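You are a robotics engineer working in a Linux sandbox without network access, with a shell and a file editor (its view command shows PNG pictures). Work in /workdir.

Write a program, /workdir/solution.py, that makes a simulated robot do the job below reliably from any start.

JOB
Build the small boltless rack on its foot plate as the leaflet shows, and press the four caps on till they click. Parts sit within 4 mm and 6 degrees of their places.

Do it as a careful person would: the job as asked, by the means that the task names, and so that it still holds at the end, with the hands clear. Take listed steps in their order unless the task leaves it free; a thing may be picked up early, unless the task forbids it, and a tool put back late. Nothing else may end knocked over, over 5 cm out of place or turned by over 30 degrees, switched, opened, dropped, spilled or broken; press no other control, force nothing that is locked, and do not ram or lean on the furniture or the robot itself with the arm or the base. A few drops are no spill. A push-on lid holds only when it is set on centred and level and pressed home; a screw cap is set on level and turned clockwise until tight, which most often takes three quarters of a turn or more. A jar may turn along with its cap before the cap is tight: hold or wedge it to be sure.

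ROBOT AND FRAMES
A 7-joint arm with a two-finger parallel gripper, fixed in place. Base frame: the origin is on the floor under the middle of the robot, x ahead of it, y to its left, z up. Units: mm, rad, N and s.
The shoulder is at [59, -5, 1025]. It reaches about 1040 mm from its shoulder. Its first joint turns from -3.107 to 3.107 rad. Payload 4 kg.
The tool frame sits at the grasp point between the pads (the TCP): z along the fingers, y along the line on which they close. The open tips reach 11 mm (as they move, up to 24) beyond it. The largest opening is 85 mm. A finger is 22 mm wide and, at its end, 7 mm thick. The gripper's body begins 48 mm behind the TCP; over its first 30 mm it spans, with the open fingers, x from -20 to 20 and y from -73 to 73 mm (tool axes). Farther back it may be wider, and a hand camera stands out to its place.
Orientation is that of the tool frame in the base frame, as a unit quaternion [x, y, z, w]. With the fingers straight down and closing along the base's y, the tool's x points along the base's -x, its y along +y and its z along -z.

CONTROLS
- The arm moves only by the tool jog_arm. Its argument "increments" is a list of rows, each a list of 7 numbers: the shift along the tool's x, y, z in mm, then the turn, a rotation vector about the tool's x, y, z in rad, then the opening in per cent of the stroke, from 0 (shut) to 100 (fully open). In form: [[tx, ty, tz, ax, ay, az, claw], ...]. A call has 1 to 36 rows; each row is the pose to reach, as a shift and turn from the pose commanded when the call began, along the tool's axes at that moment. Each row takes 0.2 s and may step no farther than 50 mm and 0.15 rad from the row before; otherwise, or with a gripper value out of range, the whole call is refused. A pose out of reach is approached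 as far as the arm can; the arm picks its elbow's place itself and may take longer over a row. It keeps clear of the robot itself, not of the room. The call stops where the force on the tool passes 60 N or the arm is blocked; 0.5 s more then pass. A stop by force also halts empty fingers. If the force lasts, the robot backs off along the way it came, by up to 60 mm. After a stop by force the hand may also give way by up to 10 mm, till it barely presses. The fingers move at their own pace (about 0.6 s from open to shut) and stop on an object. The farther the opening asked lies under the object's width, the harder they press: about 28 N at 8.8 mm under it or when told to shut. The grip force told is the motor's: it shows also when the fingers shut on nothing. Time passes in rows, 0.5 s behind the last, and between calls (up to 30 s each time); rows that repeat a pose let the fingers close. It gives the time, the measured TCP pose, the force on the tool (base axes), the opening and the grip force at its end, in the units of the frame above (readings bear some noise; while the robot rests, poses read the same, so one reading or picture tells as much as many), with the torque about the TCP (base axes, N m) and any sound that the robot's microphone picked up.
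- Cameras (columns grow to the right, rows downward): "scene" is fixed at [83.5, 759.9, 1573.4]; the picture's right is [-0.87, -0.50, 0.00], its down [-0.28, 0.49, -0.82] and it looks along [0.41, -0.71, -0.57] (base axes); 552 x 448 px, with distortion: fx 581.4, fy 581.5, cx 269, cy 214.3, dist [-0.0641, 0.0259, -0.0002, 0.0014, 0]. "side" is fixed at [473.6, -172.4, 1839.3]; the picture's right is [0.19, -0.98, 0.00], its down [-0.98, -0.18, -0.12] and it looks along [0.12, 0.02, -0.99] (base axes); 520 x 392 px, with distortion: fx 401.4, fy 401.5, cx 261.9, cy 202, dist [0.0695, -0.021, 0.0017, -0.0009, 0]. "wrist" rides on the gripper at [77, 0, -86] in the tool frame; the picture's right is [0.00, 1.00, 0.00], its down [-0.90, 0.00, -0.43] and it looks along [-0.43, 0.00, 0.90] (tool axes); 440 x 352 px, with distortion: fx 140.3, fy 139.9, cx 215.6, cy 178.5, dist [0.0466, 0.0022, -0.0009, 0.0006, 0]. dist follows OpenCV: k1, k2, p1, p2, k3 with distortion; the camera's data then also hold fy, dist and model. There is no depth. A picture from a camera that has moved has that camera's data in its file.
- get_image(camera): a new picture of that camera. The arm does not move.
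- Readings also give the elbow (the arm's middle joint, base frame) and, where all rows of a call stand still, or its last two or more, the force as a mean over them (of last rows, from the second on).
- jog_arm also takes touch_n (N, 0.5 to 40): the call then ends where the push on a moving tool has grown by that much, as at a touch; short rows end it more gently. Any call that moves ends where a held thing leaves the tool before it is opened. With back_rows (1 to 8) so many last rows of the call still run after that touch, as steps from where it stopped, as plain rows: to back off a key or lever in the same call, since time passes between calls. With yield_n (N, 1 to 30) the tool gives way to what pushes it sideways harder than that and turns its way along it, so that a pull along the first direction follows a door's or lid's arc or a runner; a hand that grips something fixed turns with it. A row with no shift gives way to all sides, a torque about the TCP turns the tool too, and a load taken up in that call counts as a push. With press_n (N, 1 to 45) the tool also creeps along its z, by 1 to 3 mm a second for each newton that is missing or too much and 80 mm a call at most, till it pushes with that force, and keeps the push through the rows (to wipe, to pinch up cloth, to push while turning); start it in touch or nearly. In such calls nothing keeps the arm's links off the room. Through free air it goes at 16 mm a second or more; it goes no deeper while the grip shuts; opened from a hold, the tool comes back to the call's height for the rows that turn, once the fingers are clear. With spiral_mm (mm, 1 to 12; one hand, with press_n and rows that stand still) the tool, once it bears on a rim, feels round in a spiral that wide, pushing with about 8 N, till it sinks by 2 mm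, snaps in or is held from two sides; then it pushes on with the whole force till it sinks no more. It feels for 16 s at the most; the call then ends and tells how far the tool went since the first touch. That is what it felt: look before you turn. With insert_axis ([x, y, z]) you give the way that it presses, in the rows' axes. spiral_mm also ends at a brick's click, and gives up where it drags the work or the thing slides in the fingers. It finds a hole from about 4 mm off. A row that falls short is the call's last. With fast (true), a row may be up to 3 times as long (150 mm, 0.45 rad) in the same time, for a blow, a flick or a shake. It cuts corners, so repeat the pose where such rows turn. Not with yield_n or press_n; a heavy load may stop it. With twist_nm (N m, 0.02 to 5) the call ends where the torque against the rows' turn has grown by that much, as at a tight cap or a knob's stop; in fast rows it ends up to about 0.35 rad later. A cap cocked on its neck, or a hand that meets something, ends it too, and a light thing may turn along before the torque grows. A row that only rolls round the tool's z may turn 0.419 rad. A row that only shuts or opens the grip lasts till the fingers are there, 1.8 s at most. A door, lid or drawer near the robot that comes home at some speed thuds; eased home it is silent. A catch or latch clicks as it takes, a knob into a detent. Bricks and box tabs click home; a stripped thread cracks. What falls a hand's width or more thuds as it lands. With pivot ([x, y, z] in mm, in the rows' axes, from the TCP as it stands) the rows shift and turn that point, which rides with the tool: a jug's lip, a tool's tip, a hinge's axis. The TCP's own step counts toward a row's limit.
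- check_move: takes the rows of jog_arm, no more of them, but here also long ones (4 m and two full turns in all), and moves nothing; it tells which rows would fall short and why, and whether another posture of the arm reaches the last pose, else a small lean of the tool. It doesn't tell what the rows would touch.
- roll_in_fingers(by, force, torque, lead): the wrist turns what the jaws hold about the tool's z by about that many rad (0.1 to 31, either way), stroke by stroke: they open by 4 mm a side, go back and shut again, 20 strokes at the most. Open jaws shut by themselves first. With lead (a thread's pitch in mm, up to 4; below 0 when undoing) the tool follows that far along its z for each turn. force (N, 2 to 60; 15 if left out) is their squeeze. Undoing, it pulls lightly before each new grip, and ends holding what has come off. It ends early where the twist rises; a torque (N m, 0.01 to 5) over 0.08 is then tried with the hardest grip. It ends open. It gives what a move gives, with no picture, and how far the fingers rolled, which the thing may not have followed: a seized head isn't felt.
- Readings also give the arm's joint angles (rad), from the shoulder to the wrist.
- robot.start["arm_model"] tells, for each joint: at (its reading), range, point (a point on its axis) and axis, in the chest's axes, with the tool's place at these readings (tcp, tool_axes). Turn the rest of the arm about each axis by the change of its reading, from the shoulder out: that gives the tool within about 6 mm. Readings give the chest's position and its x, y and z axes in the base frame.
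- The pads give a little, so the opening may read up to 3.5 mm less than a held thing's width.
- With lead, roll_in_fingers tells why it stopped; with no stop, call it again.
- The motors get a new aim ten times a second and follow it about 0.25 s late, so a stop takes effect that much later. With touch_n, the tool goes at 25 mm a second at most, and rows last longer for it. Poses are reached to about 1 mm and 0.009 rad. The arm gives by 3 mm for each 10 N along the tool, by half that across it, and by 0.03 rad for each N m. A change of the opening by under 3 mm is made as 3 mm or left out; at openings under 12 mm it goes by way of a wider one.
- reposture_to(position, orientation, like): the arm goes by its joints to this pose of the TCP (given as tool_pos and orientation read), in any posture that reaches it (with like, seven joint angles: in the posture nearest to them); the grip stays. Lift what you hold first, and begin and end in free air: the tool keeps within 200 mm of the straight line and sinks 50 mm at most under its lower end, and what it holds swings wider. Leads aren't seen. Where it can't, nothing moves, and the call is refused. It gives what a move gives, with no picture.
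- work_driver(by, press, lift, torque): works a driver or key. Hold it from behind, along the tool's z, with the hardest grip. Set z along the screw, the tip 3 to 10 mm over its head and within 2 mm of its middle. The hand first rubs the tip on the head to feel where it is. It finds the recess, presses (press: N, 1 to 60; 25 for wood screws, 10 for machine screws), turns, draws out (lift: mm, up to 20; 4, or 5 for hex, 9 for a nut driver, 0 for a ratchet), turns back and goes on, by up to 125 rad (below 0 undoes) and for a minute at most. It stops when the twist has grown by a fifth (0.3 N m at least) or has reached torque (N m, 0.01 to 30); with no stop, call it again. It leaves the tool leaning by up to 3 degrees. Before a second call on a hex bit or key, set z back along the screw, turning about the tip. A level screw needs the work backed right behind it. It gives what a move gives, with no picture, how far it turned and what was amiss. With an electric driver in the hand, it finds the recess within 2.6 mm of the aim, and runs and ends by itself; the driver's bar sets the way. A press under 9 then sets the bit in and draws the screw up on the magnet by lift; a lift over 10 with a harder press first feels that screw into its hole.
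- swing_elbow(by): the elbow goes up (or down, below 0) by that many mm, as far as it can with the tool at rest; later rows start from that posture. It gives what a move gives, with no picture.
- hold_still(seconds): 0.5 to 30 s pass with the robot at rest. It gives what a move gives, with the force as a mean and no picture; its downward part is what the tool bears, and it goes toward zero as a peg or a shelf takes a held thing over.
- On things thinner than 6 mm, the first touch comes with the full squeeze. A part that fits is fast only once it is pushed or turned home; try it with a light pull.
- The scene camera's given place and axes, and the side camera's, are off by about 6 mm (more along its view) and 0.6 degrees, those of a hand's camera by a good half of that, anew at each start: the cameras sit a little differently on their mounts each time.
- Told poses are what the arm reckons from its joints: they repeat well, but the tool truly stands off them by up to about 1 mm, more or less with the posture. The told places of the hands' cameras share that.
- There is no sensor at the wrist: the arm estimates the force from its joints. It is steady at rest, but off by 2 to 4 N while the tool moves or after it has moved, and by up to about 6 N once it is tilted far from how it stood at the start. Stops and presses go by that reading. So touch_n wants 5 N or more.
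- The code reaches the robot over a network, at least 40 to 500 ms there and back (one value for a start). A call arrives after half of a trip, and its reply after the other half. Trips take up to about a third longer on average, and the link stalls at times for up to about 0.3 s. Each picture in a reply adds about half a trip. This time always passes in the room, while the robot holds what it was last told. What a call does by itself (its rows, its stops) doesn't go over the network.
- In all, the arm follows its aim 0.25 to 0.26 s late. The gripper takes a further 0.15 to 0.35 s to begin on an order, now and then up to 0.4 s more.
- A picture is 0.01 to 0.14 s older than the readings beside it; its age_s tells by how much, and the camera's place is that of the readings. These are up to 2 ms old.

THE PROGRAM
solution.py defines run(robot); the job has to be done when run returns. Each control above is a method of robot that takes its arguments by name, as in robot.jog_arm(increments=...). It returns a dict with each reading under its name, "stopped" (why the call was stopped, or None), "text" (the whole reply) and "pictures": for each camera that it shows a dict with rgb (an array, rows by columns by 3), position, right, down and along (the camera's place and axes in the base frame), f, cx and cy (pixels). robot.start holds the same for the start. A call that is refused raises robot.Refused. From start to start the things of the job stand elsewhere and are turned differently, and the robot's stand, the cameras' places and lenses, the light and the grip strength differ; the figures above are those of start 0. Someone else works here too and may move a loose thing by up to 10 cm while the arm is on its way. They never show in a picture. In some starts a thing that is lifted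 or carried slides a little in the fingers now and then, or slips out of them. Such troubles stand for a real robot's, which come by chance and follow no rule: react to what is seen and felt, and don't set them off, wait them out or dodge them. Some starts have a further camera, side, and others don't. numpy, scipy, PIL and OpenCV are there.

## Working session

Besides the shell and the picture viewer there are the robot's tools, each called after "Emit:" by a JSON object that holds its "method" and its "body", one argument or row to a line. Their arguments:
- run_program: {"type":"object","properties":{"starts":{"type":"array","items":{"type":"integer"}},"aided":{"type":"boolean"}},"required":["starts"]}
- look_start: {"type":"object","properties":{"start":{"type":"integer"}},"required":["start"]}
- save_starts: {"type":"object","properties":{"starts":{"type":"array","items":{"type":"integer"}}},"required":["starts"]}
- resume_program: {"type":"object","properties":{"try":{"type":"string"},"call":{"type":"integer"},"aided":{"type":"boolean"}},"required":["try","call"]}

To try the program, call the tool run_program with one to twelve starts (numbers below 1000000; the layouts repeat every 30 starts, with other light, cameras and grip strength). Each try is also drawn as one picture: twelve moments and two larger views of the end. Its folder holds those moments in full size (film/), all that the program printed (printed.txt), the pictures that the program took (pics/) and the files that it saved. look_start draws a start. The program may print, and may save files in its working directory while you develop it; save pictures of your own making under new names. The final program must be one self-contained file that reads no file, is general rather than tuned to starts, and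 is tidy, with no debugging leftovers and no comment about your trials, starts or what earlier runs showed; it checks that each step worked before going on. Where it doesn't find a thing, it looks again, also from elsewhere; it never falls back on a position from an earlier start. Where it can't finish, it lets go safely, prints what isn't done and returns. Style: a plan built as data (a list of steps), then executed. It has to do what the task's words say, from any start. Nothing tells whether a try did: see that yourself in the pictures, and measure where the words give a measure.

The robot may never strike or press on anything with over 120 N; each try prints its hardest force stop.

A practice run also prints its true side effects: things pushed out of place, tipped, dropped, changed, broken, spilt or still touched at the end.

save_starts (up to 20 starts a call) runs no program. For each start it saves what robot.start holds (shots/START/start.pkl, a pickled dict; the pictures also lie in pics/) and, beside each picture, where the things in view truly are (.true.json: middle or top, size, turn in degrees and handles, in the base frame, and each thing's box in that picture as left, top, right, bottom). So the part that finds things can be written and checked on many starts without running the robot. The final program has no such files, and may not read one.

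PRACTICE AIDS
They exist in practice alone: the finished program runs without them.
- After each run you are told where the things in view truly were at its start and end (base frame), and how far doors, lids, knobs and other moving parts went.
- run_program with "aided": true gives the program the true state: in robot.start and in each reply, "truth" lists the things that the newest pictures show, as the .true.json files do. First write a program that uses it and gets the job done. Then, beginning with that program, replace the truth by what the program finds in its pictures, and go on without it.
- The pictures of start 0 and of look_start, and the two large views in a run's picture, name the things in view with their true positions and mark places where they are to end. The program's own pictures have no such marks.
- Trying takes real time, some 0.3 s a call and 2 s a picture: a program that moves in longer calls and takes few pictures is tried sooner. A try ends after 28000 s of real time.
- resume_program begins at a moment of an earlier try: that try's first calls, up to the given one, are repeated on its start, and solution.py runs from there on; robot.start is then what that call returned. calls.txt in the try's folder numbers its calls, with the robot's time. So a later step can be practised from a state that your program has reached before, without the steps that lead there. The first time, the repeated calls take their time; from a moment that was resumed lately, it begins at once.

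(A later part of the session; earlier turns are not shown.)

View /workdir/m0.png

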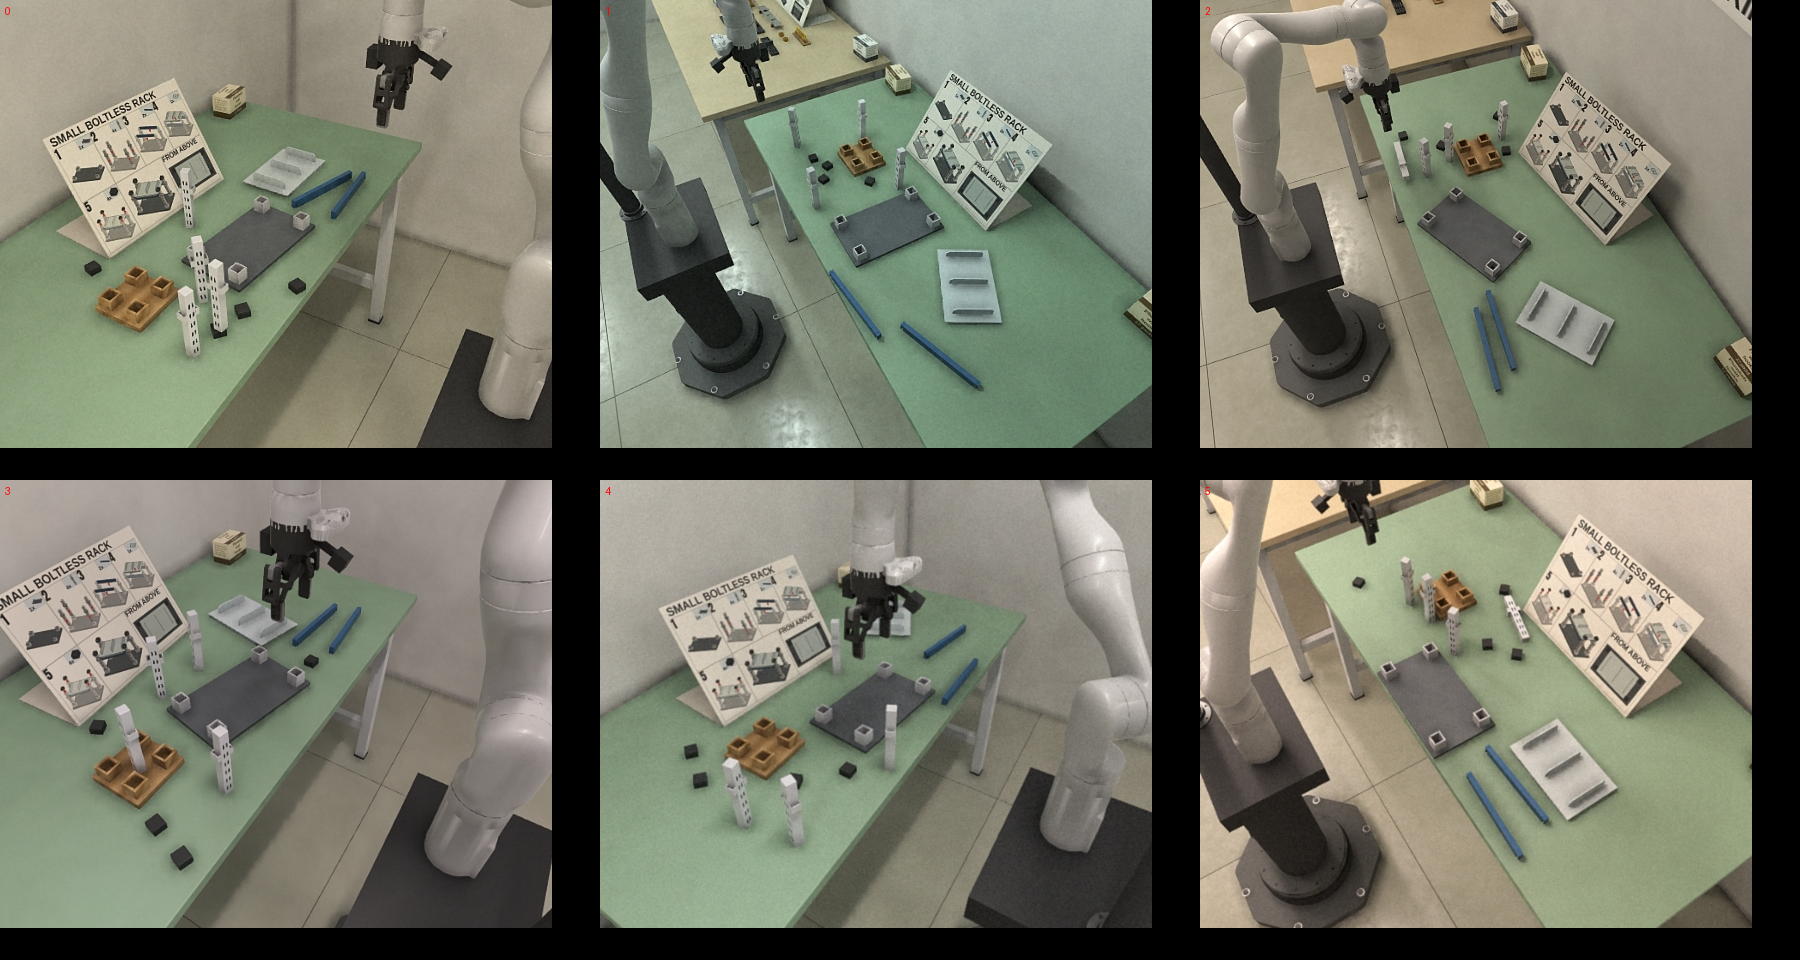

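View /workdir/m1.png

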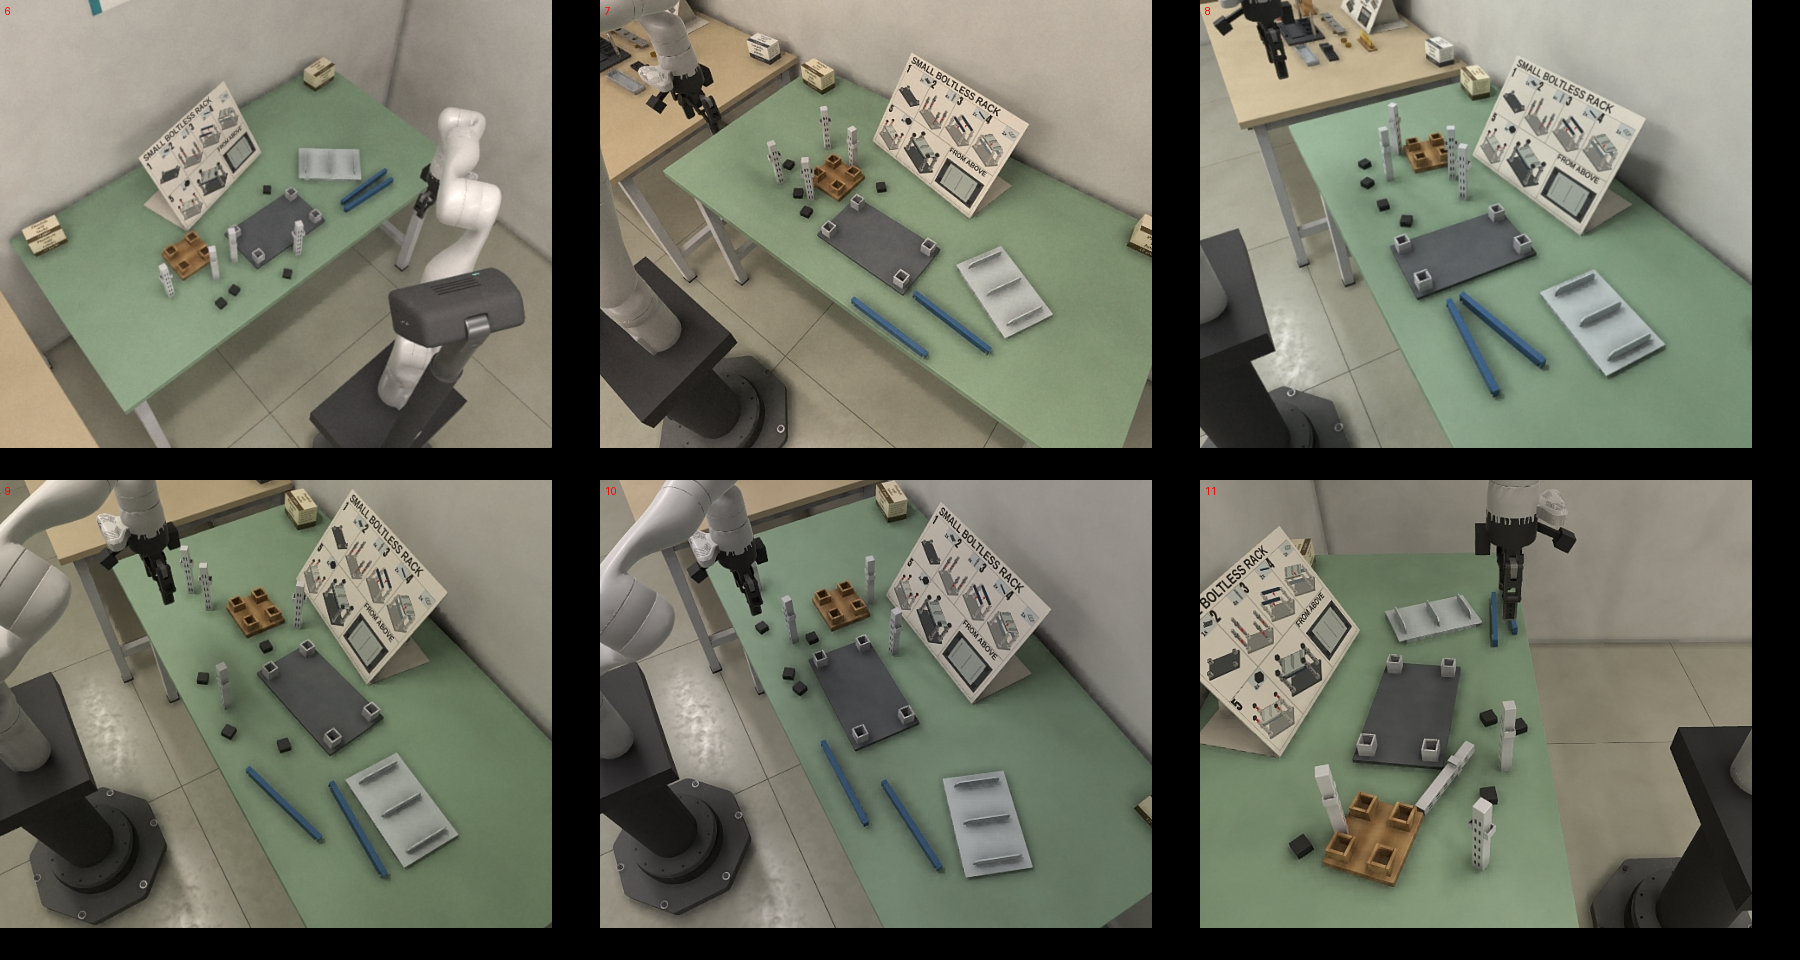

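View /workdir/m2.png

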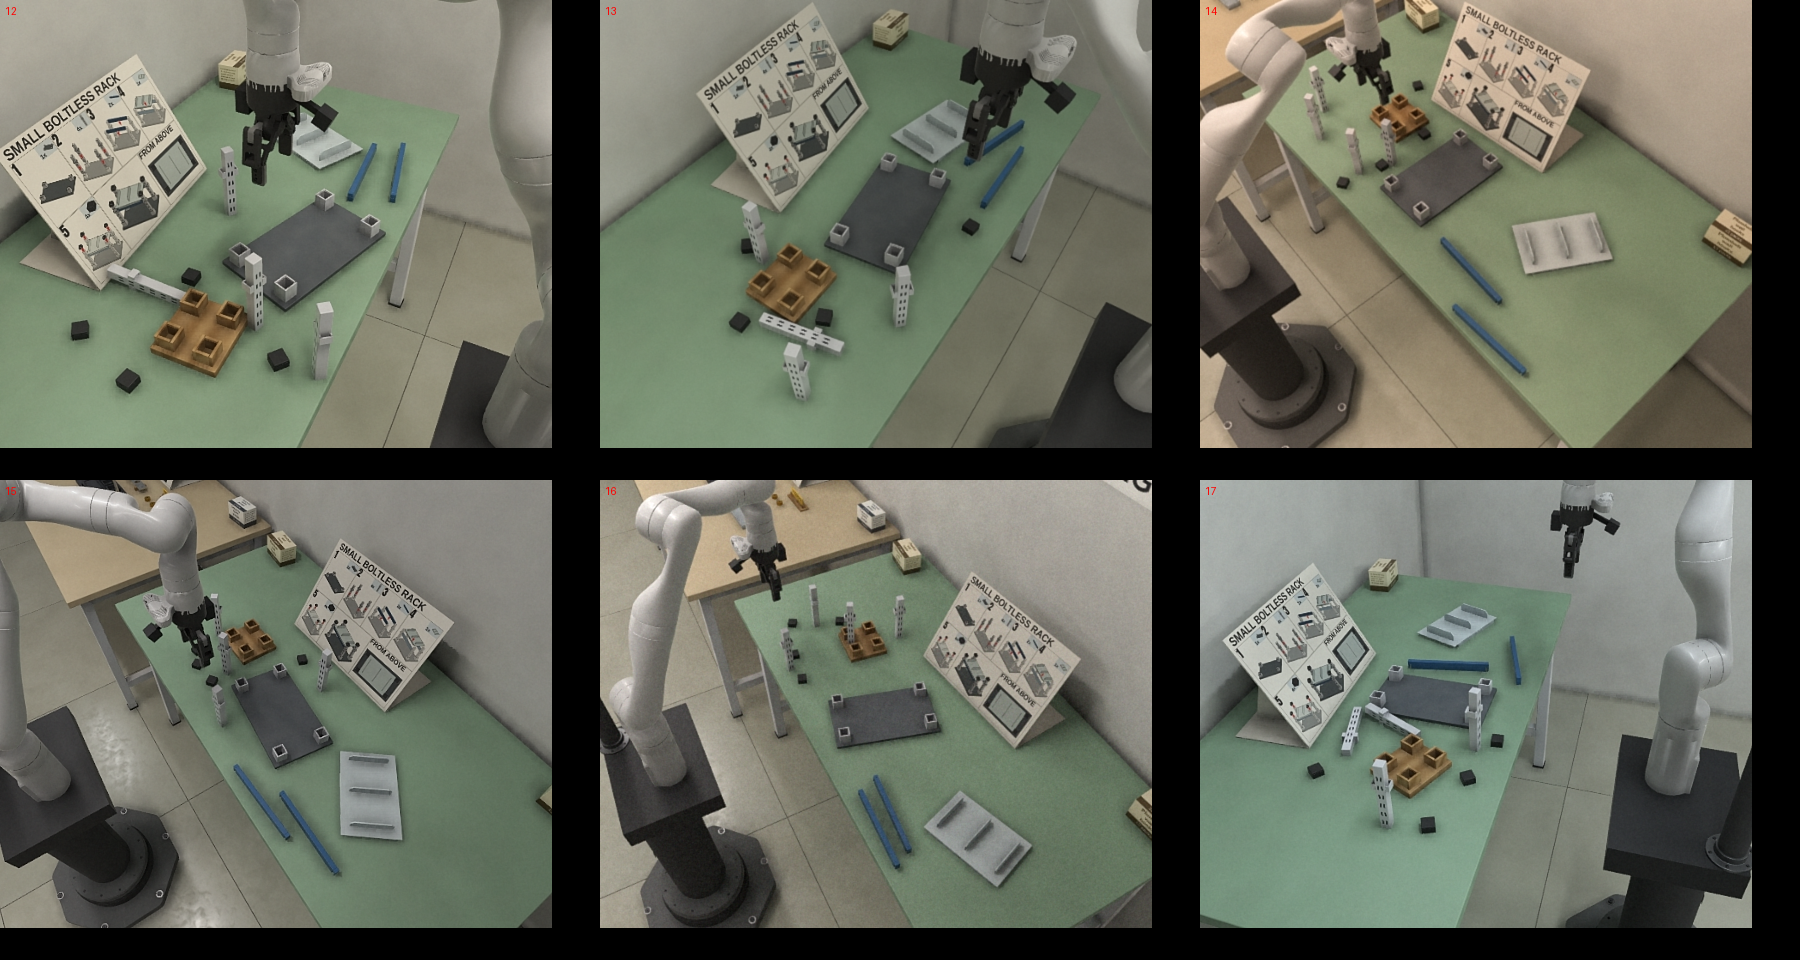

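```bash
cd /workdir; cat > tr.py <<'E'
import json,glob,sys
def truth(n):
    out=[]
    for f in sorted(glob.glob(f'shots/{n}/pics/*.true.json')):
        t=json.load(open(f))['things']
        if len(t)>len(out): out=t
    return out
if __name__=='__main__':
  for n in list(range(30))+[30,31,32]:
    t=truth(n)
    def f(x): return '(%d,%d,%d y%d t%d)'%(*x['centre'],x['yaw'],x['tilt'])
    print(n,len(t),'PL',*[f(x) for x in t if 'foot' in x['name']],'D',*[f(x) for x in t if 'deck' in x['name']],'B',*[f(x) for x in t if 'beam' in x['name']])
    print('     P',*[f(x) for x in t if 'rack post' in x['name']])
    print('     C',*[f(x) for x in t if 'cap' in x['name']])
E
python3 tr.py
```

```text
0 12 PL (672,-153,761 y-97 t0) D (760,-479,758 y-92 t0) B (625,-441,752 y-108 t0) (554,-451,752 y92 t0)
     P (841,-146,820 y-162 t0) (662,55,820 y-134 t0) (575,115,837 y174 t1) (592,185,820 y-102 t0)
     C (568,48,748 y141 t0) (581,116,748 y49 t0) (507,-72,748 y-21 t0) (930,100,748 y76 t0)
1 13 PL (602,-265,761 y179 t0) D (689,-536,758 y60 t0) B (513,-653,752 y-71 t0) (401,-443,752 y97 t0)
     P (730,128,820 y88 t0) (452,-92,820 y-86 t0) (509,202,820 y48 t0) (716,-144,820 y-93 t0)
     C (645,-82,748 y-146 t0) (519,0,748 y-165 t0) (529,109,748 y-94 t0) (556,52,748 y-165 t0)
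2 13 PL (555,-137,761 y-62 t0) D (680,-476,758 y-53 t0) B (514,-437,752 y-95 t0) (462,-471,752 y-97 t0)
     P (499,118,820 y107 t0) (584,151,820 y-138 t0) (437,191,756 y85 t85) (775,179,820 y-79 t0)
     C (802,272,748 y39 t0) (766,119,748 y76 t0) (579,213,748 y131 t0) (473,299,748 y91 t0)
3 13 PL (575,-122,761 y-102 t0) D (729,-399,758 y-13 t0) B (565,-468,752 y87 t0) (485,-489,752 y-85 t0)
     P (613,159,836 y163 t0) (724,-156,820 y151 t0) (731,-32,820 y49 t0) (455,99,820 y-102 t0)
     C (775,121,748 y-62 t0) (509,229,748 y-103 t0) (431,253,748 y162 t0) (500,-319,748 y-4 t0)
4 13 PL (550,-132,761 y-96 t0) D (754,-554,758 y117 t0) B (532,-511,752 y-98 t0) (412,-339,752 y-90 t0)
     P (572,298,820 y-82 t0) (720,-212,820 y118 t0) (418,27,820 y116 t0) (465,277,820 y158 t0)
     C (807,222,748 y53 t0) (724,271,748 y-41 t0) (558,169,748 y-70 t0) (484,86,748 y180 t0)
5 13 PL (470,-101,761 y-90 t0) D (620,-420,758 y-89 t0) B (506,-399,752 y-88 t0) (424,-434,752 y-93 t0)
     P (591,1,820 y-61 t0) (579,219,820 y-150 t0) (790,7,750 y-17 t90) (594,135,820 y-176 t0)
     C (489,364,748 y32 t0) (674,-27,748 y62 t0) (720,-96,748 y-42 t0) (825,116,748 y-43 t0)
6 12 PL (683,-100,761 y-90 t0) D (770,-425,758 y-131 t0) B (616,-442,752 y-89 t0) (580,-429,752 y87 t0)
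     P (674,76,820 y-27 t0) (567,-93,820 y71 t0) (700,300,820 y-96 t0) (660,158,820 y153 t0)
     C (575,203,748 y-175 t0) (584,145,748 y18 t0) (525,-15,748 y-142 t0) (821,-180,748 y136 t0)
7 13 PL (578,-253,761 y-91 t0) D (655,-585,758 y-118 t0) B (400,-416,752 y-92 t0) (500,-526,752 y-94 t0)
     P (777,100,820 y-39 t0) (587,-3,820 y132 t0) (577,115,820 y-23 t0) (758,-24,820 y75 t0)
     C (536,-31,748 y102 t0) (740,-143,748 y-132 t0) (640,140,748 y11 t0) (573,36,748 y35 t0)
8 12 PL (604,-120,761 y178 t0) D (753,-418,758 y-92 t0) B (566,-345,752 y-75 t0) (498,-350,752 y-95 t0)
     P (713,141,820 y-26 t0) (700,52,820 y-47 t0) (562,219,820 y-92 t0) (629,324,820 y-146 t0)
     C (505,118,748 y-96 t0) (532,33,748 y-35 t0) (524,311,748 y-163 t0) (501,224,748 y-65 t0)
9 13 PL (732,-188,761 y97 t0) D (731,-518,758 y89 t0) B (622,-510,752 y-94 t0) (513,-389,752 y105 t0)
     P (806,37,820 y-41 t0) (606,306,820 y-31 t0) (521,-102,820 y91 t0) (622,218,820 y151 t0)
     C (693,10,748 y89 t0) (503,-3,748 y146 t0) (491,-174,748 y-58 t0) (587,-268,748 y169 t0)
10 13 PL (646,-146,761 y-92 t0) D (725,-567,758 y70 t0) B (580,-497,752 y-87 t0) (498,-346,752 y90 t0)
     P (808,118,820 y-100 t0) (545,311,820 y77 t0) (561,85,820 y97 t0) (778,-73,820 y-86 t0)
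     C (505,-16,748 y-125 t0) (512,-70,748 y-160 t0) (500,161,748 y-166 t0) (606,64,748 y91 t0)
11 13 PL (700,-184,761 y83 t0) D (670,-522,758 y20 t0) B (474,-558,752 y-86 t0) (513,-510,752 y-92 t0)
     P (793,107,836 y-77 t0) (520,-37,820 y99 t0) (626,-5,756 y-123 t85) (571,156,820 y142 t0)
     C (486,-133,748 y113 t0) (553,33,748 y-173 t0) (857,127,748 y132 t0) (544,-157,748 y24 t0)
12 14 PL (488,-216,761 y-109 t0) D (635,-585,758 y-27 t0) B (475,-507,752 y-85 t0) (402,-543,752 y-79 t0)
     P (353,38,820 y128 t0) (679,-251,820 y55 t0) (489,-4,820 y-108 t0) (701,13,756 y-177 t85)
     C (745,145,748 y-51 t0) (420,47,748 y-128 t0) (645,-46,748 y92 t0) (611,188,748 y-95 t0)
13 12 PL (621,-87,761 y-81 t0) D (670,-390,758 y-101 t0) B (534,-420,752 y-103 t0) (467,-321,752 y-89 t0)
     P (463,127,820 y-133 t0) (590,251,750 y103 t90) (519,332,820 y-161 t0) (763,164,820 y-179 t0)
     C (808,159,748 y133 t0) (697,297,748 y-85 t0) (578,201,748 y115 t0) (459,-145,748 y174 t0)
14 14 PL (629,-117,761 y1 t0) D (717,-471,758 y150 t0) B (495,-383,752 y88 t0) (409,-540,752 y93 t0)
     P (466,228,820 y35 t0) (534,314,820 y-4 t0) (477,50,820 y-139 t0) (562,16,820 y-67 t0)
     C (418,42,748 y-55 t0) (691,36,748 y-2 t0) (532,23,748 y-89 t0) (801,206,748 y68 t0)
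15 13 PL (655,-141,761 y-98 t0) D (706,-454,758 y-129 t0) B (474,-325,752 y-88 t0) (524,-446,752 y-91 t0)
     P (609,68,820 y117 t0) (805,-133,820 y-82 t0) (666,220,820 y-37 t0) (509,-80,820 y98 t0)
     C (552,60,748 y36 t0) (547,140,748 y-55 t0) (821,-19,748 y-111 t0) (572,192,748 y11 t0)
16 13 PL (649,-96,761 y164 t0) D (674,-528,758 y109 t0) B (521,-379,752 y-96 t0) (473,-399,752 y-94 t0)
     P (487,202,820 y4 t0) (850,176,820 y-11 t0) (637,348,820 y84 t0) (694,202,836 y-28 t0)
     C (519,246,748 y80 t0) (568,386,748 y-122 t0) (711,323,748 y60 t0) (500,140,748 y71 t0)
17 12 PL (628,-135,761 y-179 t0) D (682,-519,758 y70 t0) B (637,-290,752 y-169 t0) (470,-368,752 y108 t0)
     P (476,9,820 y-99 t0) (765,35,750 y16 t90) (685,-15,756 y-28 t85) (577,273,820 y2 t0)
     C (498,259,748 y-67 t0) (433,-22,748 y6 t0) (463,112,748 y-54 t0) (781,181,748 y52 t0)
18 13 PL (543,-145,761 y-156 t0) D (631,-512,758 y130 t0) B (471,-430,752 y86 t0) (375,-420,752 y-88 t0)
     P (408,269,820 y-82 t0) (494,-4,750 y89 t90) (688,59,820 y179 t0) (385,162,820 y-159 t0)
     C (502,299,748 y92 t0) (394,35,748 y-118 t0) (574,255,748 y33 t0) (753,216,748 y82 t0)
19 13 PL (557,-261,761 y-170 t0) D (607,-525,758 y-20 t0) B (373,-265,752 y88 t0) (429,-554,752 y-85 t0)
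     P (612,227,820 y-81 t0) (686,-57,820 y-10 t0) (482,178,820 y128 t0) (546,-14,820 y158 t0)
     C (398,109,748 y91 t0) (453,62,748 y93 t0) (623,-43,748 y41 t0) (425,248,748 y-152 t0)
20 13 PL (540,-204,761 y-10 t0) D (618,-440,758 y-89 t0) B (484,-471,752 y-90 t0) (377,-520,752 y-72 t0)
     P (368,76,820 y-16 t0) (571,-21,820 y-13 t0) (500,280,820 y13 t0) (714,168,820 y26 t0)
     C (506,185,748 y33 t0) (753,269,748 y-33 t0) (441,242,748 y-37 t0) (464,25,748 y94 t0)
21 13 PL (613,-94,761 y94 t0) D (711,-407,758 y1 t0) B (524,-391,752 y85 t0) (390,-263,752 y-78 t0)
     P (426,23,820 y178 t0) (563,336,820 y-59 t0) (492,355,820 y-161 t0) (623,371,820 y122 t0)
     C (419,317,748 y53 t0) (381,110,748 y24 t0) (805,189,748 y-2 t0) (379,-66,748 y50 t0)
22 12 PL (768,-156,761 y84 t0) D (787,-515,758 y-51 t0) B (517,-349,752 y88 t0) (592,-428,752 y-90 t0)
     P (537,96,820 y-134 t0) (559,14,820 y-50 t0) (678,255,820 y36 t0) (634,72,750 y139 t90)
     C (768,333,748 y-71 t0) (614,217,748 y-16 t0) (588,168,748 y97 t0) (661,62,748 y39 t0)
23 13 PL (581,-144,761 y7 t0) D (627,-580,758 y151 t0) B (578,-305,752 y173 t0) (402,-492,752 y84 t0)
     P (635,33,820 y31 t0) (509,287,820 y101 t0) (375,166,820 y65 t0) (394,-133,820 y80 t0)
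     C (515,155,748 y-5 t0) (814,135,748 y145 t0) (392,97,748 y-71 t0) (493,67,748 y-105 t0)
24 12 PL (563,-185,761 y93 t0) D (635,-524,758 y-105 t0) B (496,-558,752 y-94 t0) (407,-409,752 y-111 t0)
     P (665,-38,750 y2 t90) (536,79,820 y-179 t0) (368,1,820 y3 t0) (451,228,820 y137 t0)
     C (370,155,748 y108 t0) (381,-85,748 y100 t0) (476,111,748 y-17 t0) (406,-189,748 y-119 t0)
25 13 PL (597,-198,761 y23 t0) D (725,-530,758 y-137 t0) B (539,-481,752 y-92 t0) (454,-505,752 y112 t0)
     P (539,38,820 y-26 t0) (587,-39,759 y-5 t84) (711,224,820 y-179 t0) (551,127,820 y102 t0)
     C (476,313,748 y-16 t0) (467,75,748 y47 t0) (502,-29,749 y-95 t1) (414,104,748 y-84 t0)
26 13 PL (567,-184,761 y79 t0) D (798,-523,758 y120 t0) B (546,-524,752 y122 t0) (407,-509,752 y-98 t0)
     P (492,74,820 y-12 t0) (395,-42,820 y7 t0) (582,212,820 y61 t0) (651,54,836 y-128 t0)
     C (398,187,748 y120 t0) (437,39,748 y62 t0) (521,251,748 y84 t0) (381,-94,748 y-31 t0)
27 13 PL (736,-172,761 y97 t0) D (795,-479,758 y25 t0) B (588,-479,752 y-104 t0) (553,-203,752 y-76 t0)
     P (566,108,820 y-64 t0) (874,-133,820 y115 t0) (655,38,820 y-83 t0) (773,229,820 y-171 t0)
     C (701,27,748 y61 t0) (634,121,748 y165 t0) (561,-20,748 y-165 t0) (596,196,748 y-2 t0)
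28 13 PL (527,167,761 y-49 t0) D (867,-7,758 y142 t0) B (734,-84,752 y-49 t0) (719,-138,752 y-44 t0)
     P (341,578,820 y164 t0) (645,352,820 y-40 t0) (455,404,820 y44 t0) (250,264,820 y-158 t0)
     C (249,464,748 y155 t0) (566,637,748 y163 t0) (452,57,748 y62 t0) (635,279,748 y-51 t0)
29 13 PL (601,-267,761 y89 t0) D (685,-642,758 y-43 t0) B (492,-543,752 y-110 t0) (363,-585,752 y78 t0)
     P (723,-185,820 y113 t0) (529,63,820 y96 t0) (680,163,820 y140 t0) (509,137,820 y147 t0)
     C (464,-82,748 y33 t0) (417,129,748 y26 t0) (390,-28,748 y-65 t0) (412,-100,748 y70 t0)
30 12 PL (672,-153,761 y-97 t0) D (760,-479,758 y-92 t0) B (625,-441,752 y-108 t0) (554,-451,752 y92 t0)
     P (841,-146,820 y-162 t0) (662,55,820 y-134 t0) (575,115,837 y174 t1) (592,185,820 y-102 t0)
     C (568,48,748 y141 t0) (581,116,748 y49 t0) (507,-72,748 y-21 t0) (930,100,748 y76 t0)
31 13 PL (602,-265,761 y179 t0) D (689,-536,758 y60 t0) B (513,-653,752 y-71 t0) (401,-443,752 y97 t0)
     P (730,128,820 y88 t0) (452,-92,820 y-86 t0) (509,202,820 y48 t0) (716,-144,820 y-93 t0)
     C (645,-82,748 y-146 t0) (519,0,748 y-165 t0) (529,109,748 y-94 t0) (556,52,748 y-165 t0)
32 13 PL (555,-137,761 y-62 t0) D (679,-476,758 y-53 t0) B (514,-437,752 y-95 t0) (462,-471,752 y-97 t0)
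     P (499,118,820 y107 t0) (584,151,820 y-139 t0) (437,191,756 y85 t85) (775,179,820 y-79 t0)
     C (802,272,748 y39 t0) (766,118,748 y76 t0) (579,213,748 y131 t0) (473,299,748 y91 t0)
```

```bash
cd /workdir; python3 -c "
from tr import *
for n in range(30):
    for x in truth(n):
        if 'rack' not in x['name'] and 'cap' not in x['name']: print(n,x)
for x in truth(2)+truth(25)+truth(5): 
    if x['tilt']>5: print(x)
"
cat > view2.py <<'E'
import pickle, numpy as np
from PIL import Image, ImageDraw
W=Image.new('RGB',(4*520,3*392))
for i in range(12):
    n=18+i
    s=pickle.load(open(f'shots/{n}/start.pkl','rb'))
    im=Image.fromarray(s['pictures']['side']['rgb'])
    ImageDraw.Draw(im).text((5,5),str(n),fill=(255,0,0))
    W.paste(im,((i%4)*520,(i//4)*392))
W.save('v1.png')
E
python3 view2.py
```

```text
1 {'name': 'post holder', 'centre': [673.0, 30.0, 760.0], 'size': [130.0, 120.0, 40.0], 'yaw': -90.0, 'tilt': 0, 'foot_top_z': [740.0, 780.0], 'box': [237, 137, 286, 177]}
2 {'name': 'post holder', 'centre': [673.0, 130.0, 760.0], 'size': [130.0, 120.0, 40.0], 'yaw': -90.0, 'tilt': 0, 'foot_top_z': [740.0, 780.0], 'box': [254, 133, 303, 177]}
3 {'name': 'post holder', 'centre': [621.0, 156.0, 760.0], 'size': [130.0, 120.0, 40.0], 'yaw': -90.0, 'tilt': 0, 'foot_top_z': [740.0, 780.0], 'box': [92, 249, 185, 329]}
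4 {'name': 'post holder', 'centre': [673.0, 130.0, 760.0], 'size': [130.0, 120.0, 40.0], 'yaw': -90.0, 'tilt': 0, 'foot_top_z': [740.0, 780.0], 'box': [124, 237, 205, 301]}
5 {'name': 'post holder', 'centre': [673.0, 180.0, 760.0], 'size': [130.0, 120.0, 40.0], 'yaw': -90.0, 'tilt': 0, 'foot_top_z': [740.0, 780.0], 'box': [217, 90, 277, 141]}
7 {'name': 'post holder', 'centre': [685.0, -14.0, 760.0], 'size': [130.0, 120.0, 40.0], 'yaw': -92.0, 'tilt': 0, 'foot_top_z': [740.0, 780.0], 'box': [212, 153, 265, 202]}
9 {'name': 'post holder', 'centre': [723.0, 130.0, 760.0], 'size': [130.0, 120.0, 40.0], 'yaw': -90.0, 'tilt': 0, 'foot_top_z': [740.0, 780.0], 'box': [226, 107, 285, 159]}
10 {'name': 'post holder', 'centre': [723.0, 130.0, 760.0], 'size': [130.0, 120.0, 40.0], 'yaw': -90.0, 'tilt': 0, 'foot_top_z': [740.0, 780.0], 'box': [212, 100, 270, 152]}
11 {'name': 'post holder', 'centre': [740.0, 113.0, 760.0], 'size': [130.0, 120.0, 40.0], 'yaw': -108.0, 'tilt': 0, 'foot_top_z': [740.0, 780.0], 'box': [122, 311, 224, 407]}
12 {'name': 'post holder', 'centre': [558.0, 56.0, 760.0], 'size': [130.0, 120.0, 40.0], 'yaw': -87.0, 'tilt': 0, 'foot_top_z': [740.0, 780.0], 'box': [150, 288, 248, 378]}
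14 {'name': 'post holder', 'centre': [673.0, 130.0, 760.0], 'size': [130.0, 120.0, 40.0], 'yaw': -90.0, 'tilt': 0, 'foot_top_z': [740.0, 780.0], 'box': [169, 92, 230, 144]}
15 {'name': 'post holder', 'centre': [723.0, 130.0, 760.0], 'size': [130.0, 120.0, 40.0], 'yaw': -90.0, 'tilt': 0, 'foot_top_z': [740.0, 780.0], 'box': [225, 138, 276, 185]}
16 {'name': 'post holder', 'centre': [730.0, 195.0, 760.0], 'size': [130.0, 120.0, 40.0], 'yaw': -97.0, 'tilt': 0, 'foot_top_z': [740.0, 780.0], 'box': [238, 140, 287, 183]}
18 {'name': 'post holder', 'centre': [605.0, 84.0, 760.0], 'size': [130.0, 120.0, 40.0], 'yaw': -85.0, 'tilt': 0, 'foot_top_z': [740.0, 780.0], 'box': [142, 234, 228, 304]}
19 {'name': 'post holder', 'centre': [623.0, 80.0, 760.0], 'size': [130.0, 120.0, 40.0], 'yaw': -90.0, 'tilt': 0, 'foot_top_z': [740.0, 780.0], 'box': [182, 94, 241, 143]}
20 {'name': 'post holder', 'centre': [623.0, 130.0, 760.0], 'size': [130.0, 120.0, 40.0], 'yaw': -90.0, 'tilt': 0, 'foot_top_z': [740.0, 780.0], 'box': [162, 227, 234, 293]}
21 {'name': 'post holder', 'centre': [623.0, 230.0, 760.0], 'size': [130.0, 120.0, 40.0], 'yaw': -90.0, 'tilt': 0, 'foot_top_z': [740.0, 780.0], 'box': [137, 109, 208, 166]}
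23 {'name': 'post holder', 'centre': [623.0, 130.0, 760.0], 'size': [130.0, 120.0, 40.0], 'yaw': -90.0, 'tilt': 0, 'foot_top_z': [740.0, 780.0], 'box': [164, 140, 225, 187]}
25 {'name': 'post holder', 'centre': [677.0, 51.0, 760.0], 'size': [130.0, 120.0, 40.0], 'yaw': -106.0, 'tilt': 0, 'foot_top_z': [740.0, 780.0], 'box': [150, 212, 231, 279]}
26 {'name': 'post holder', 'centre': [599.0, 71.0, 760.0], 'size': [130.0, 120.0, 40.0], 'yaw': -97.0, 'tilt': 0, 'foot_top_z': [740.0, 780.0], 'box': [168, 240, 231, 305]}
27 {'name': 'post holder', 'centre': [773.0, 130.0, 760.0], 'size': [130.0, 120.0, 40.0], 'yaw': -90.0, 'tilt': 0, 'foot_top_z': [740.0, 780.0], 'box': [181, 159, 241, 201]}
28 {'name': 'post holder', 'centre': [366.0, 370.0, 760.0], 'size': [130.0, 120.0, 40.0], 'yaw': -37.0, 'tilt': 0, 'foot_top_z': [740.0, 780.0], 'box': [195, 262, 265, 329]}
29 {'name': 'post holder', 'centre': [623.0, 30.0, 760.0], 'size': [130.0, 120.0, 40.0], 'yaw': -90.0, 'tilt': 0, 'foot_top_z': [740.0, 780.0], 'box': [210, 161, 260, 197]}
{'name': 'rack post', 'centre': [437.0, 191.0, 756.0], 'size': [36.0, 20.0, 160.0], 'yaw': 85.0, 'tilt': 85, 'foot_top_z': [732.0, 780.0], 'box': [193, 141, 210, 181]}
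{'name': 'rack post', 'centre': [587.0, -39.0, 759.0], 'size': [36.0, 20.0, 160.0], 'yaw': -5.0, 'tilt': 84, 'foot_top_z': [732.0, 786.0], 'box': [206, 213, 279, 226]}
{'name': 'rack post', 'centre': [790.0, 7.0, 750.0], 'size': [36.0, 20.0, 160.0], 'yaw': -17.0, 'tilt': 90, 'foot_top_z': [740.0, 760.0], 'box': [304, 115, 329, 163]}
```

View /workdir/v1.png

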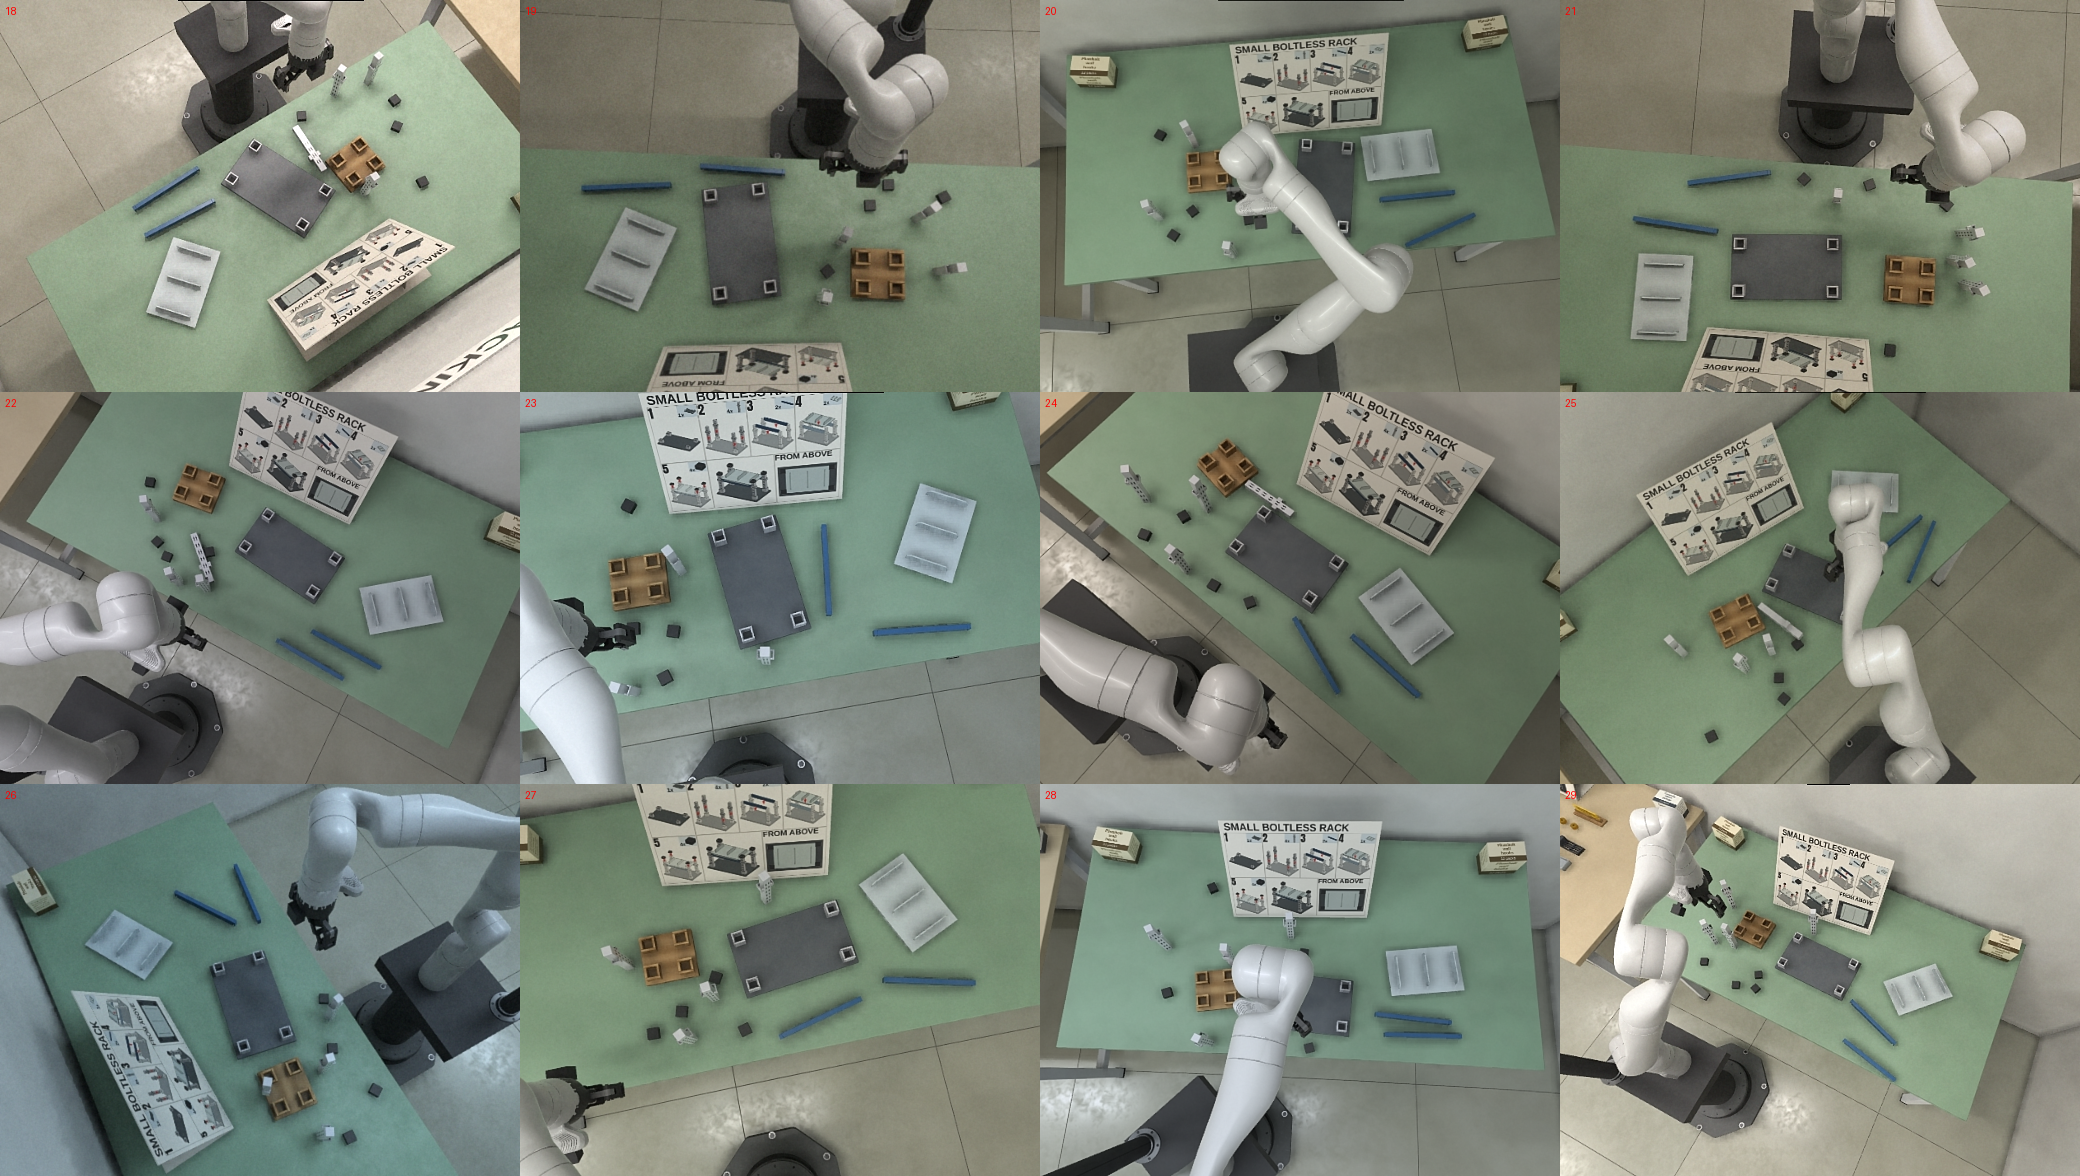

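Emit:
{"method": "look_start", "body": {
  "start": 11
}}

```text
time: 0.0
tool_pos: [521.2, -154.4, 1028.5]
orientation: [0.0, 1.0, 0.0, 0.0]
wrist_force: [0.0, 0.0, 0.0]
wrist_torque: [0.0, 0.0, 0.0]
width: 85.3
grip_force: 0.2
joint angles: [0.08, 0.483, 0.663, 1.365, -0.293, 1.393, -2.564]
elbow: [259.0, 8.9, 1396.1]
chest position: [0.1, 0.1, 1024.8]
chest axes: [[1.0, 0.0, 0.0], [0.0, 1.0, 0.0], [0.0, 0.0, 1.0]]
pictures: runs/003_start11/pics/000_scene.png, runs/003_start11/pics/000_wrist.png, runs/003_start11/pics/000_side.png
```

View /workdir/runs/003_start11/pics/000_scene.png

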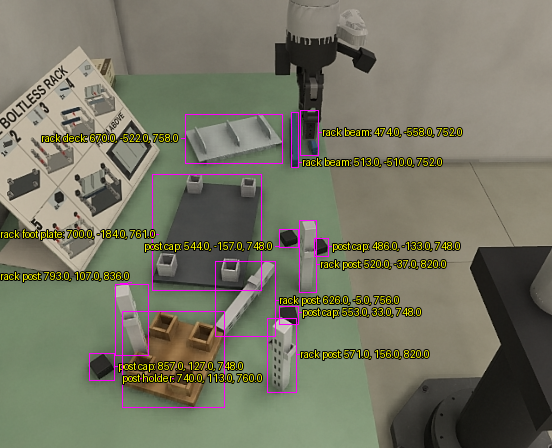

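```bash
cd /workdir; cat > view.py <<'E'
import pickle, numpy as np, cv2, json
from PIL import Image
s=pickle.load(open('shots/11/start.pkl','rb'))
im=Image.fromarray(s['pictures']['scene']['rgb'])
im.crop((40,90,360,420)).resize((1280,1320),Image.BICUBIC).save('v1.png')
E
python3 view.py; python3 -c "import mujoco; print(mujoco.__version__)"; python3 -m pip list 2>/dev/null | head -50
```

```text
3.10.0
```

View /workdir/v1.png

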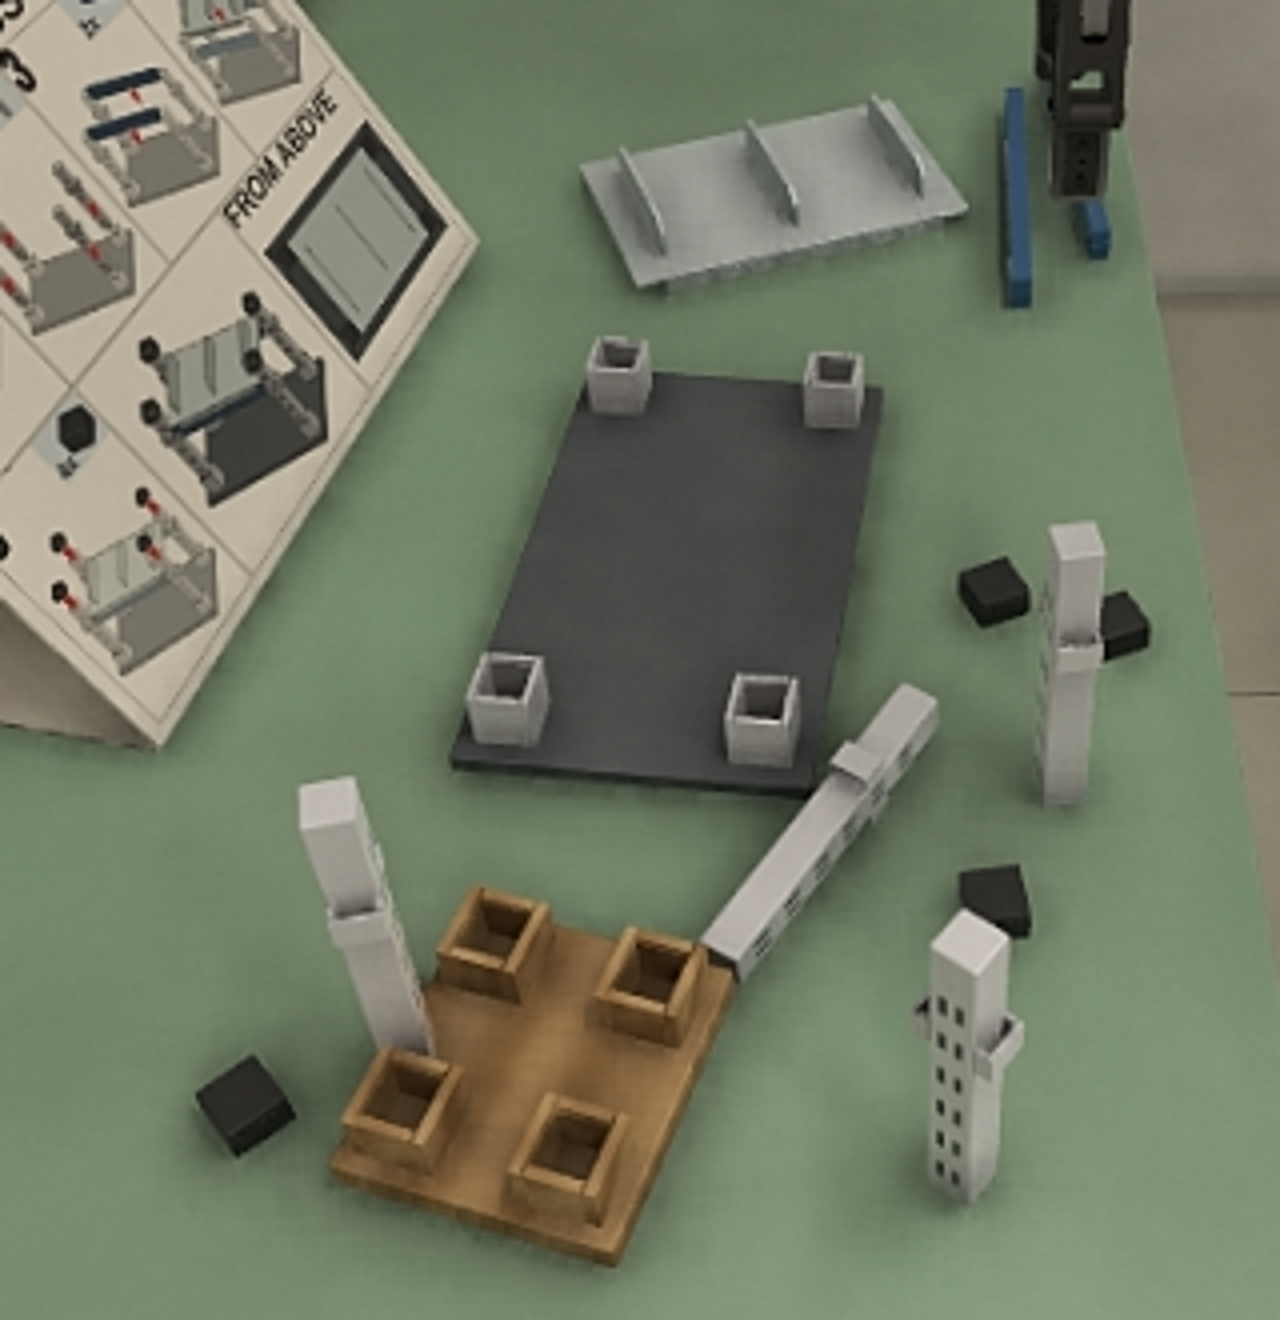

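```bash
cd /workdir; cat > explib.py <<'E'
import numpy as np, pickle, math, time
from scipy.spatial.transform import Rotation as Rot
def Rz(a): return Rot.from_rotvec([0,0,a]).as_matrix()
def Ry(a): return Rot.from_rotvec([0,a,0]).as_matrix()
def Rx(a): return Rot.from_rotvec([a,0,0]).as_matrix()
DOWN=np.diag([-1.,1,-1])
class Arm:
    def __init__(s,robot):
        s.r=robot; s.last=robot.start; s.sync(); s.claw=100; s.n=0; s.log=[]
    def meas(s):
        return np.array(s.last['tool_pos'],float),Rot.from_quat(s.last['orientation']).as_matrix()
    def sync(s): s.p,s.R=s.meas()
    def rows(s,p,R,step=40,rot=0.13):
        d=s.R.T@(p-s.p); rv=Rot.from_matrix(s.R.T@R).as_rotvec()
        n=max(1,math.ceil(np.linalg.norm(d)/step),math.ceil(np.linalg.norm(rv)/rot))
        return [list(map(float,np.r_[d*k/n,rv*k/n,s.claw])) for k in range(1,n+1)]
    def go(s,p,R=None,step=40,rot=0.13,hold=0,**kw):
        p=np.array(p,float); R=s.R if R is None else R
        rows=s.rows(p,R,step,rot); rows+=[rows[-1]]*hold
        t=time.time()
        s.last=s.r.jog_arm(increments=rows,**kw)
        if s.last['stopped']: s.sync()
        else: s.p,s.R=p,R
        m,Rm=s.meas()
        print('go',np.round(p,1),'err',np.round(m-p,1),np.round(Rot.from_matrix(Rm@R.T).as_rotvec(),4),'F',s.last['wrist_force'],'w',s.last['width'],s.last['grip_force'],'t',s.last['time'],s.last['stopped'],'real %.1f'%(time.time()-t),list(s.last.get('pictures',{})))
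        return s.last
    def grip(s,c,n=2):
        s.claw=c; return s.go(s.p,s.R,hold=n)
    def pic(s,cam='wrist',tag=''):
        t=time.time()
        r=s.r.get_image(camera=cam)
        s.log.append((tag,cam,r)); pickle.dump(s.log,open('log.pkl','wb'))
        print('pic',len(s.log)-1,tag,'real %.1f'%(time.time()-t))
        return r
CAMP=np.array([77.,0,-86]); CAMA=np.array([-0.4314,0,0.9021])
def view(target,dist,yaw,pitch=0.0,off=0.0):
    R=Rz(yaw)@Ry(-pitch)@DOWN
    d=Ry(off)@CAMA
    cam=np.array(target,float)-R@d*dist
    return cam-R@CAMP,R
E
cat explib.py > solution.py; cat >> solution.py <<'E'
def run(robot):
    a=Arm(robot)
    print(robot.start.keys())
    T=robot.start['truth']; print(T)
    r=a.go([500,-100,1050],DOWN)
    print(r['text']); print(r.keys())
    r=a.pic('wrist','hi'); print(r['text']); print(r.keys())
    a.grip(0); a.pic('wrist','shut')
    a.grip(40); a.pic('wrist','40')
    a.grip(100)
    def look(t,d,yaw,pitch,tag,off=0.3):
        p,R=view(t,d,yaw,pitch,off)
        a.go([a.p[0],a.p[1],1000]); a.go([p[0],p[1],1000],R); a.go(p,R,hold=1); a.pic('wrist',tag)
    look([700,-184,760],220,0,0,'plate',0.3)
    look([700,-184,760],220,1.5,0,'plate',0.3)
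    look([670,-522,760],170,0,0,'deck',0.3)
    look([670,-522,760],170,-1.2,0,'deck',0.3)
    look([513,-510,760],150,0,0,'beam',0.3)
    look([513,-510,760],150,-1.5,0,'beam',0.3)
    a.go([a.p[0],a.p[1],1050])
    a.pic('scene'); a.pic('side')
E
```

```text
(no output)
```

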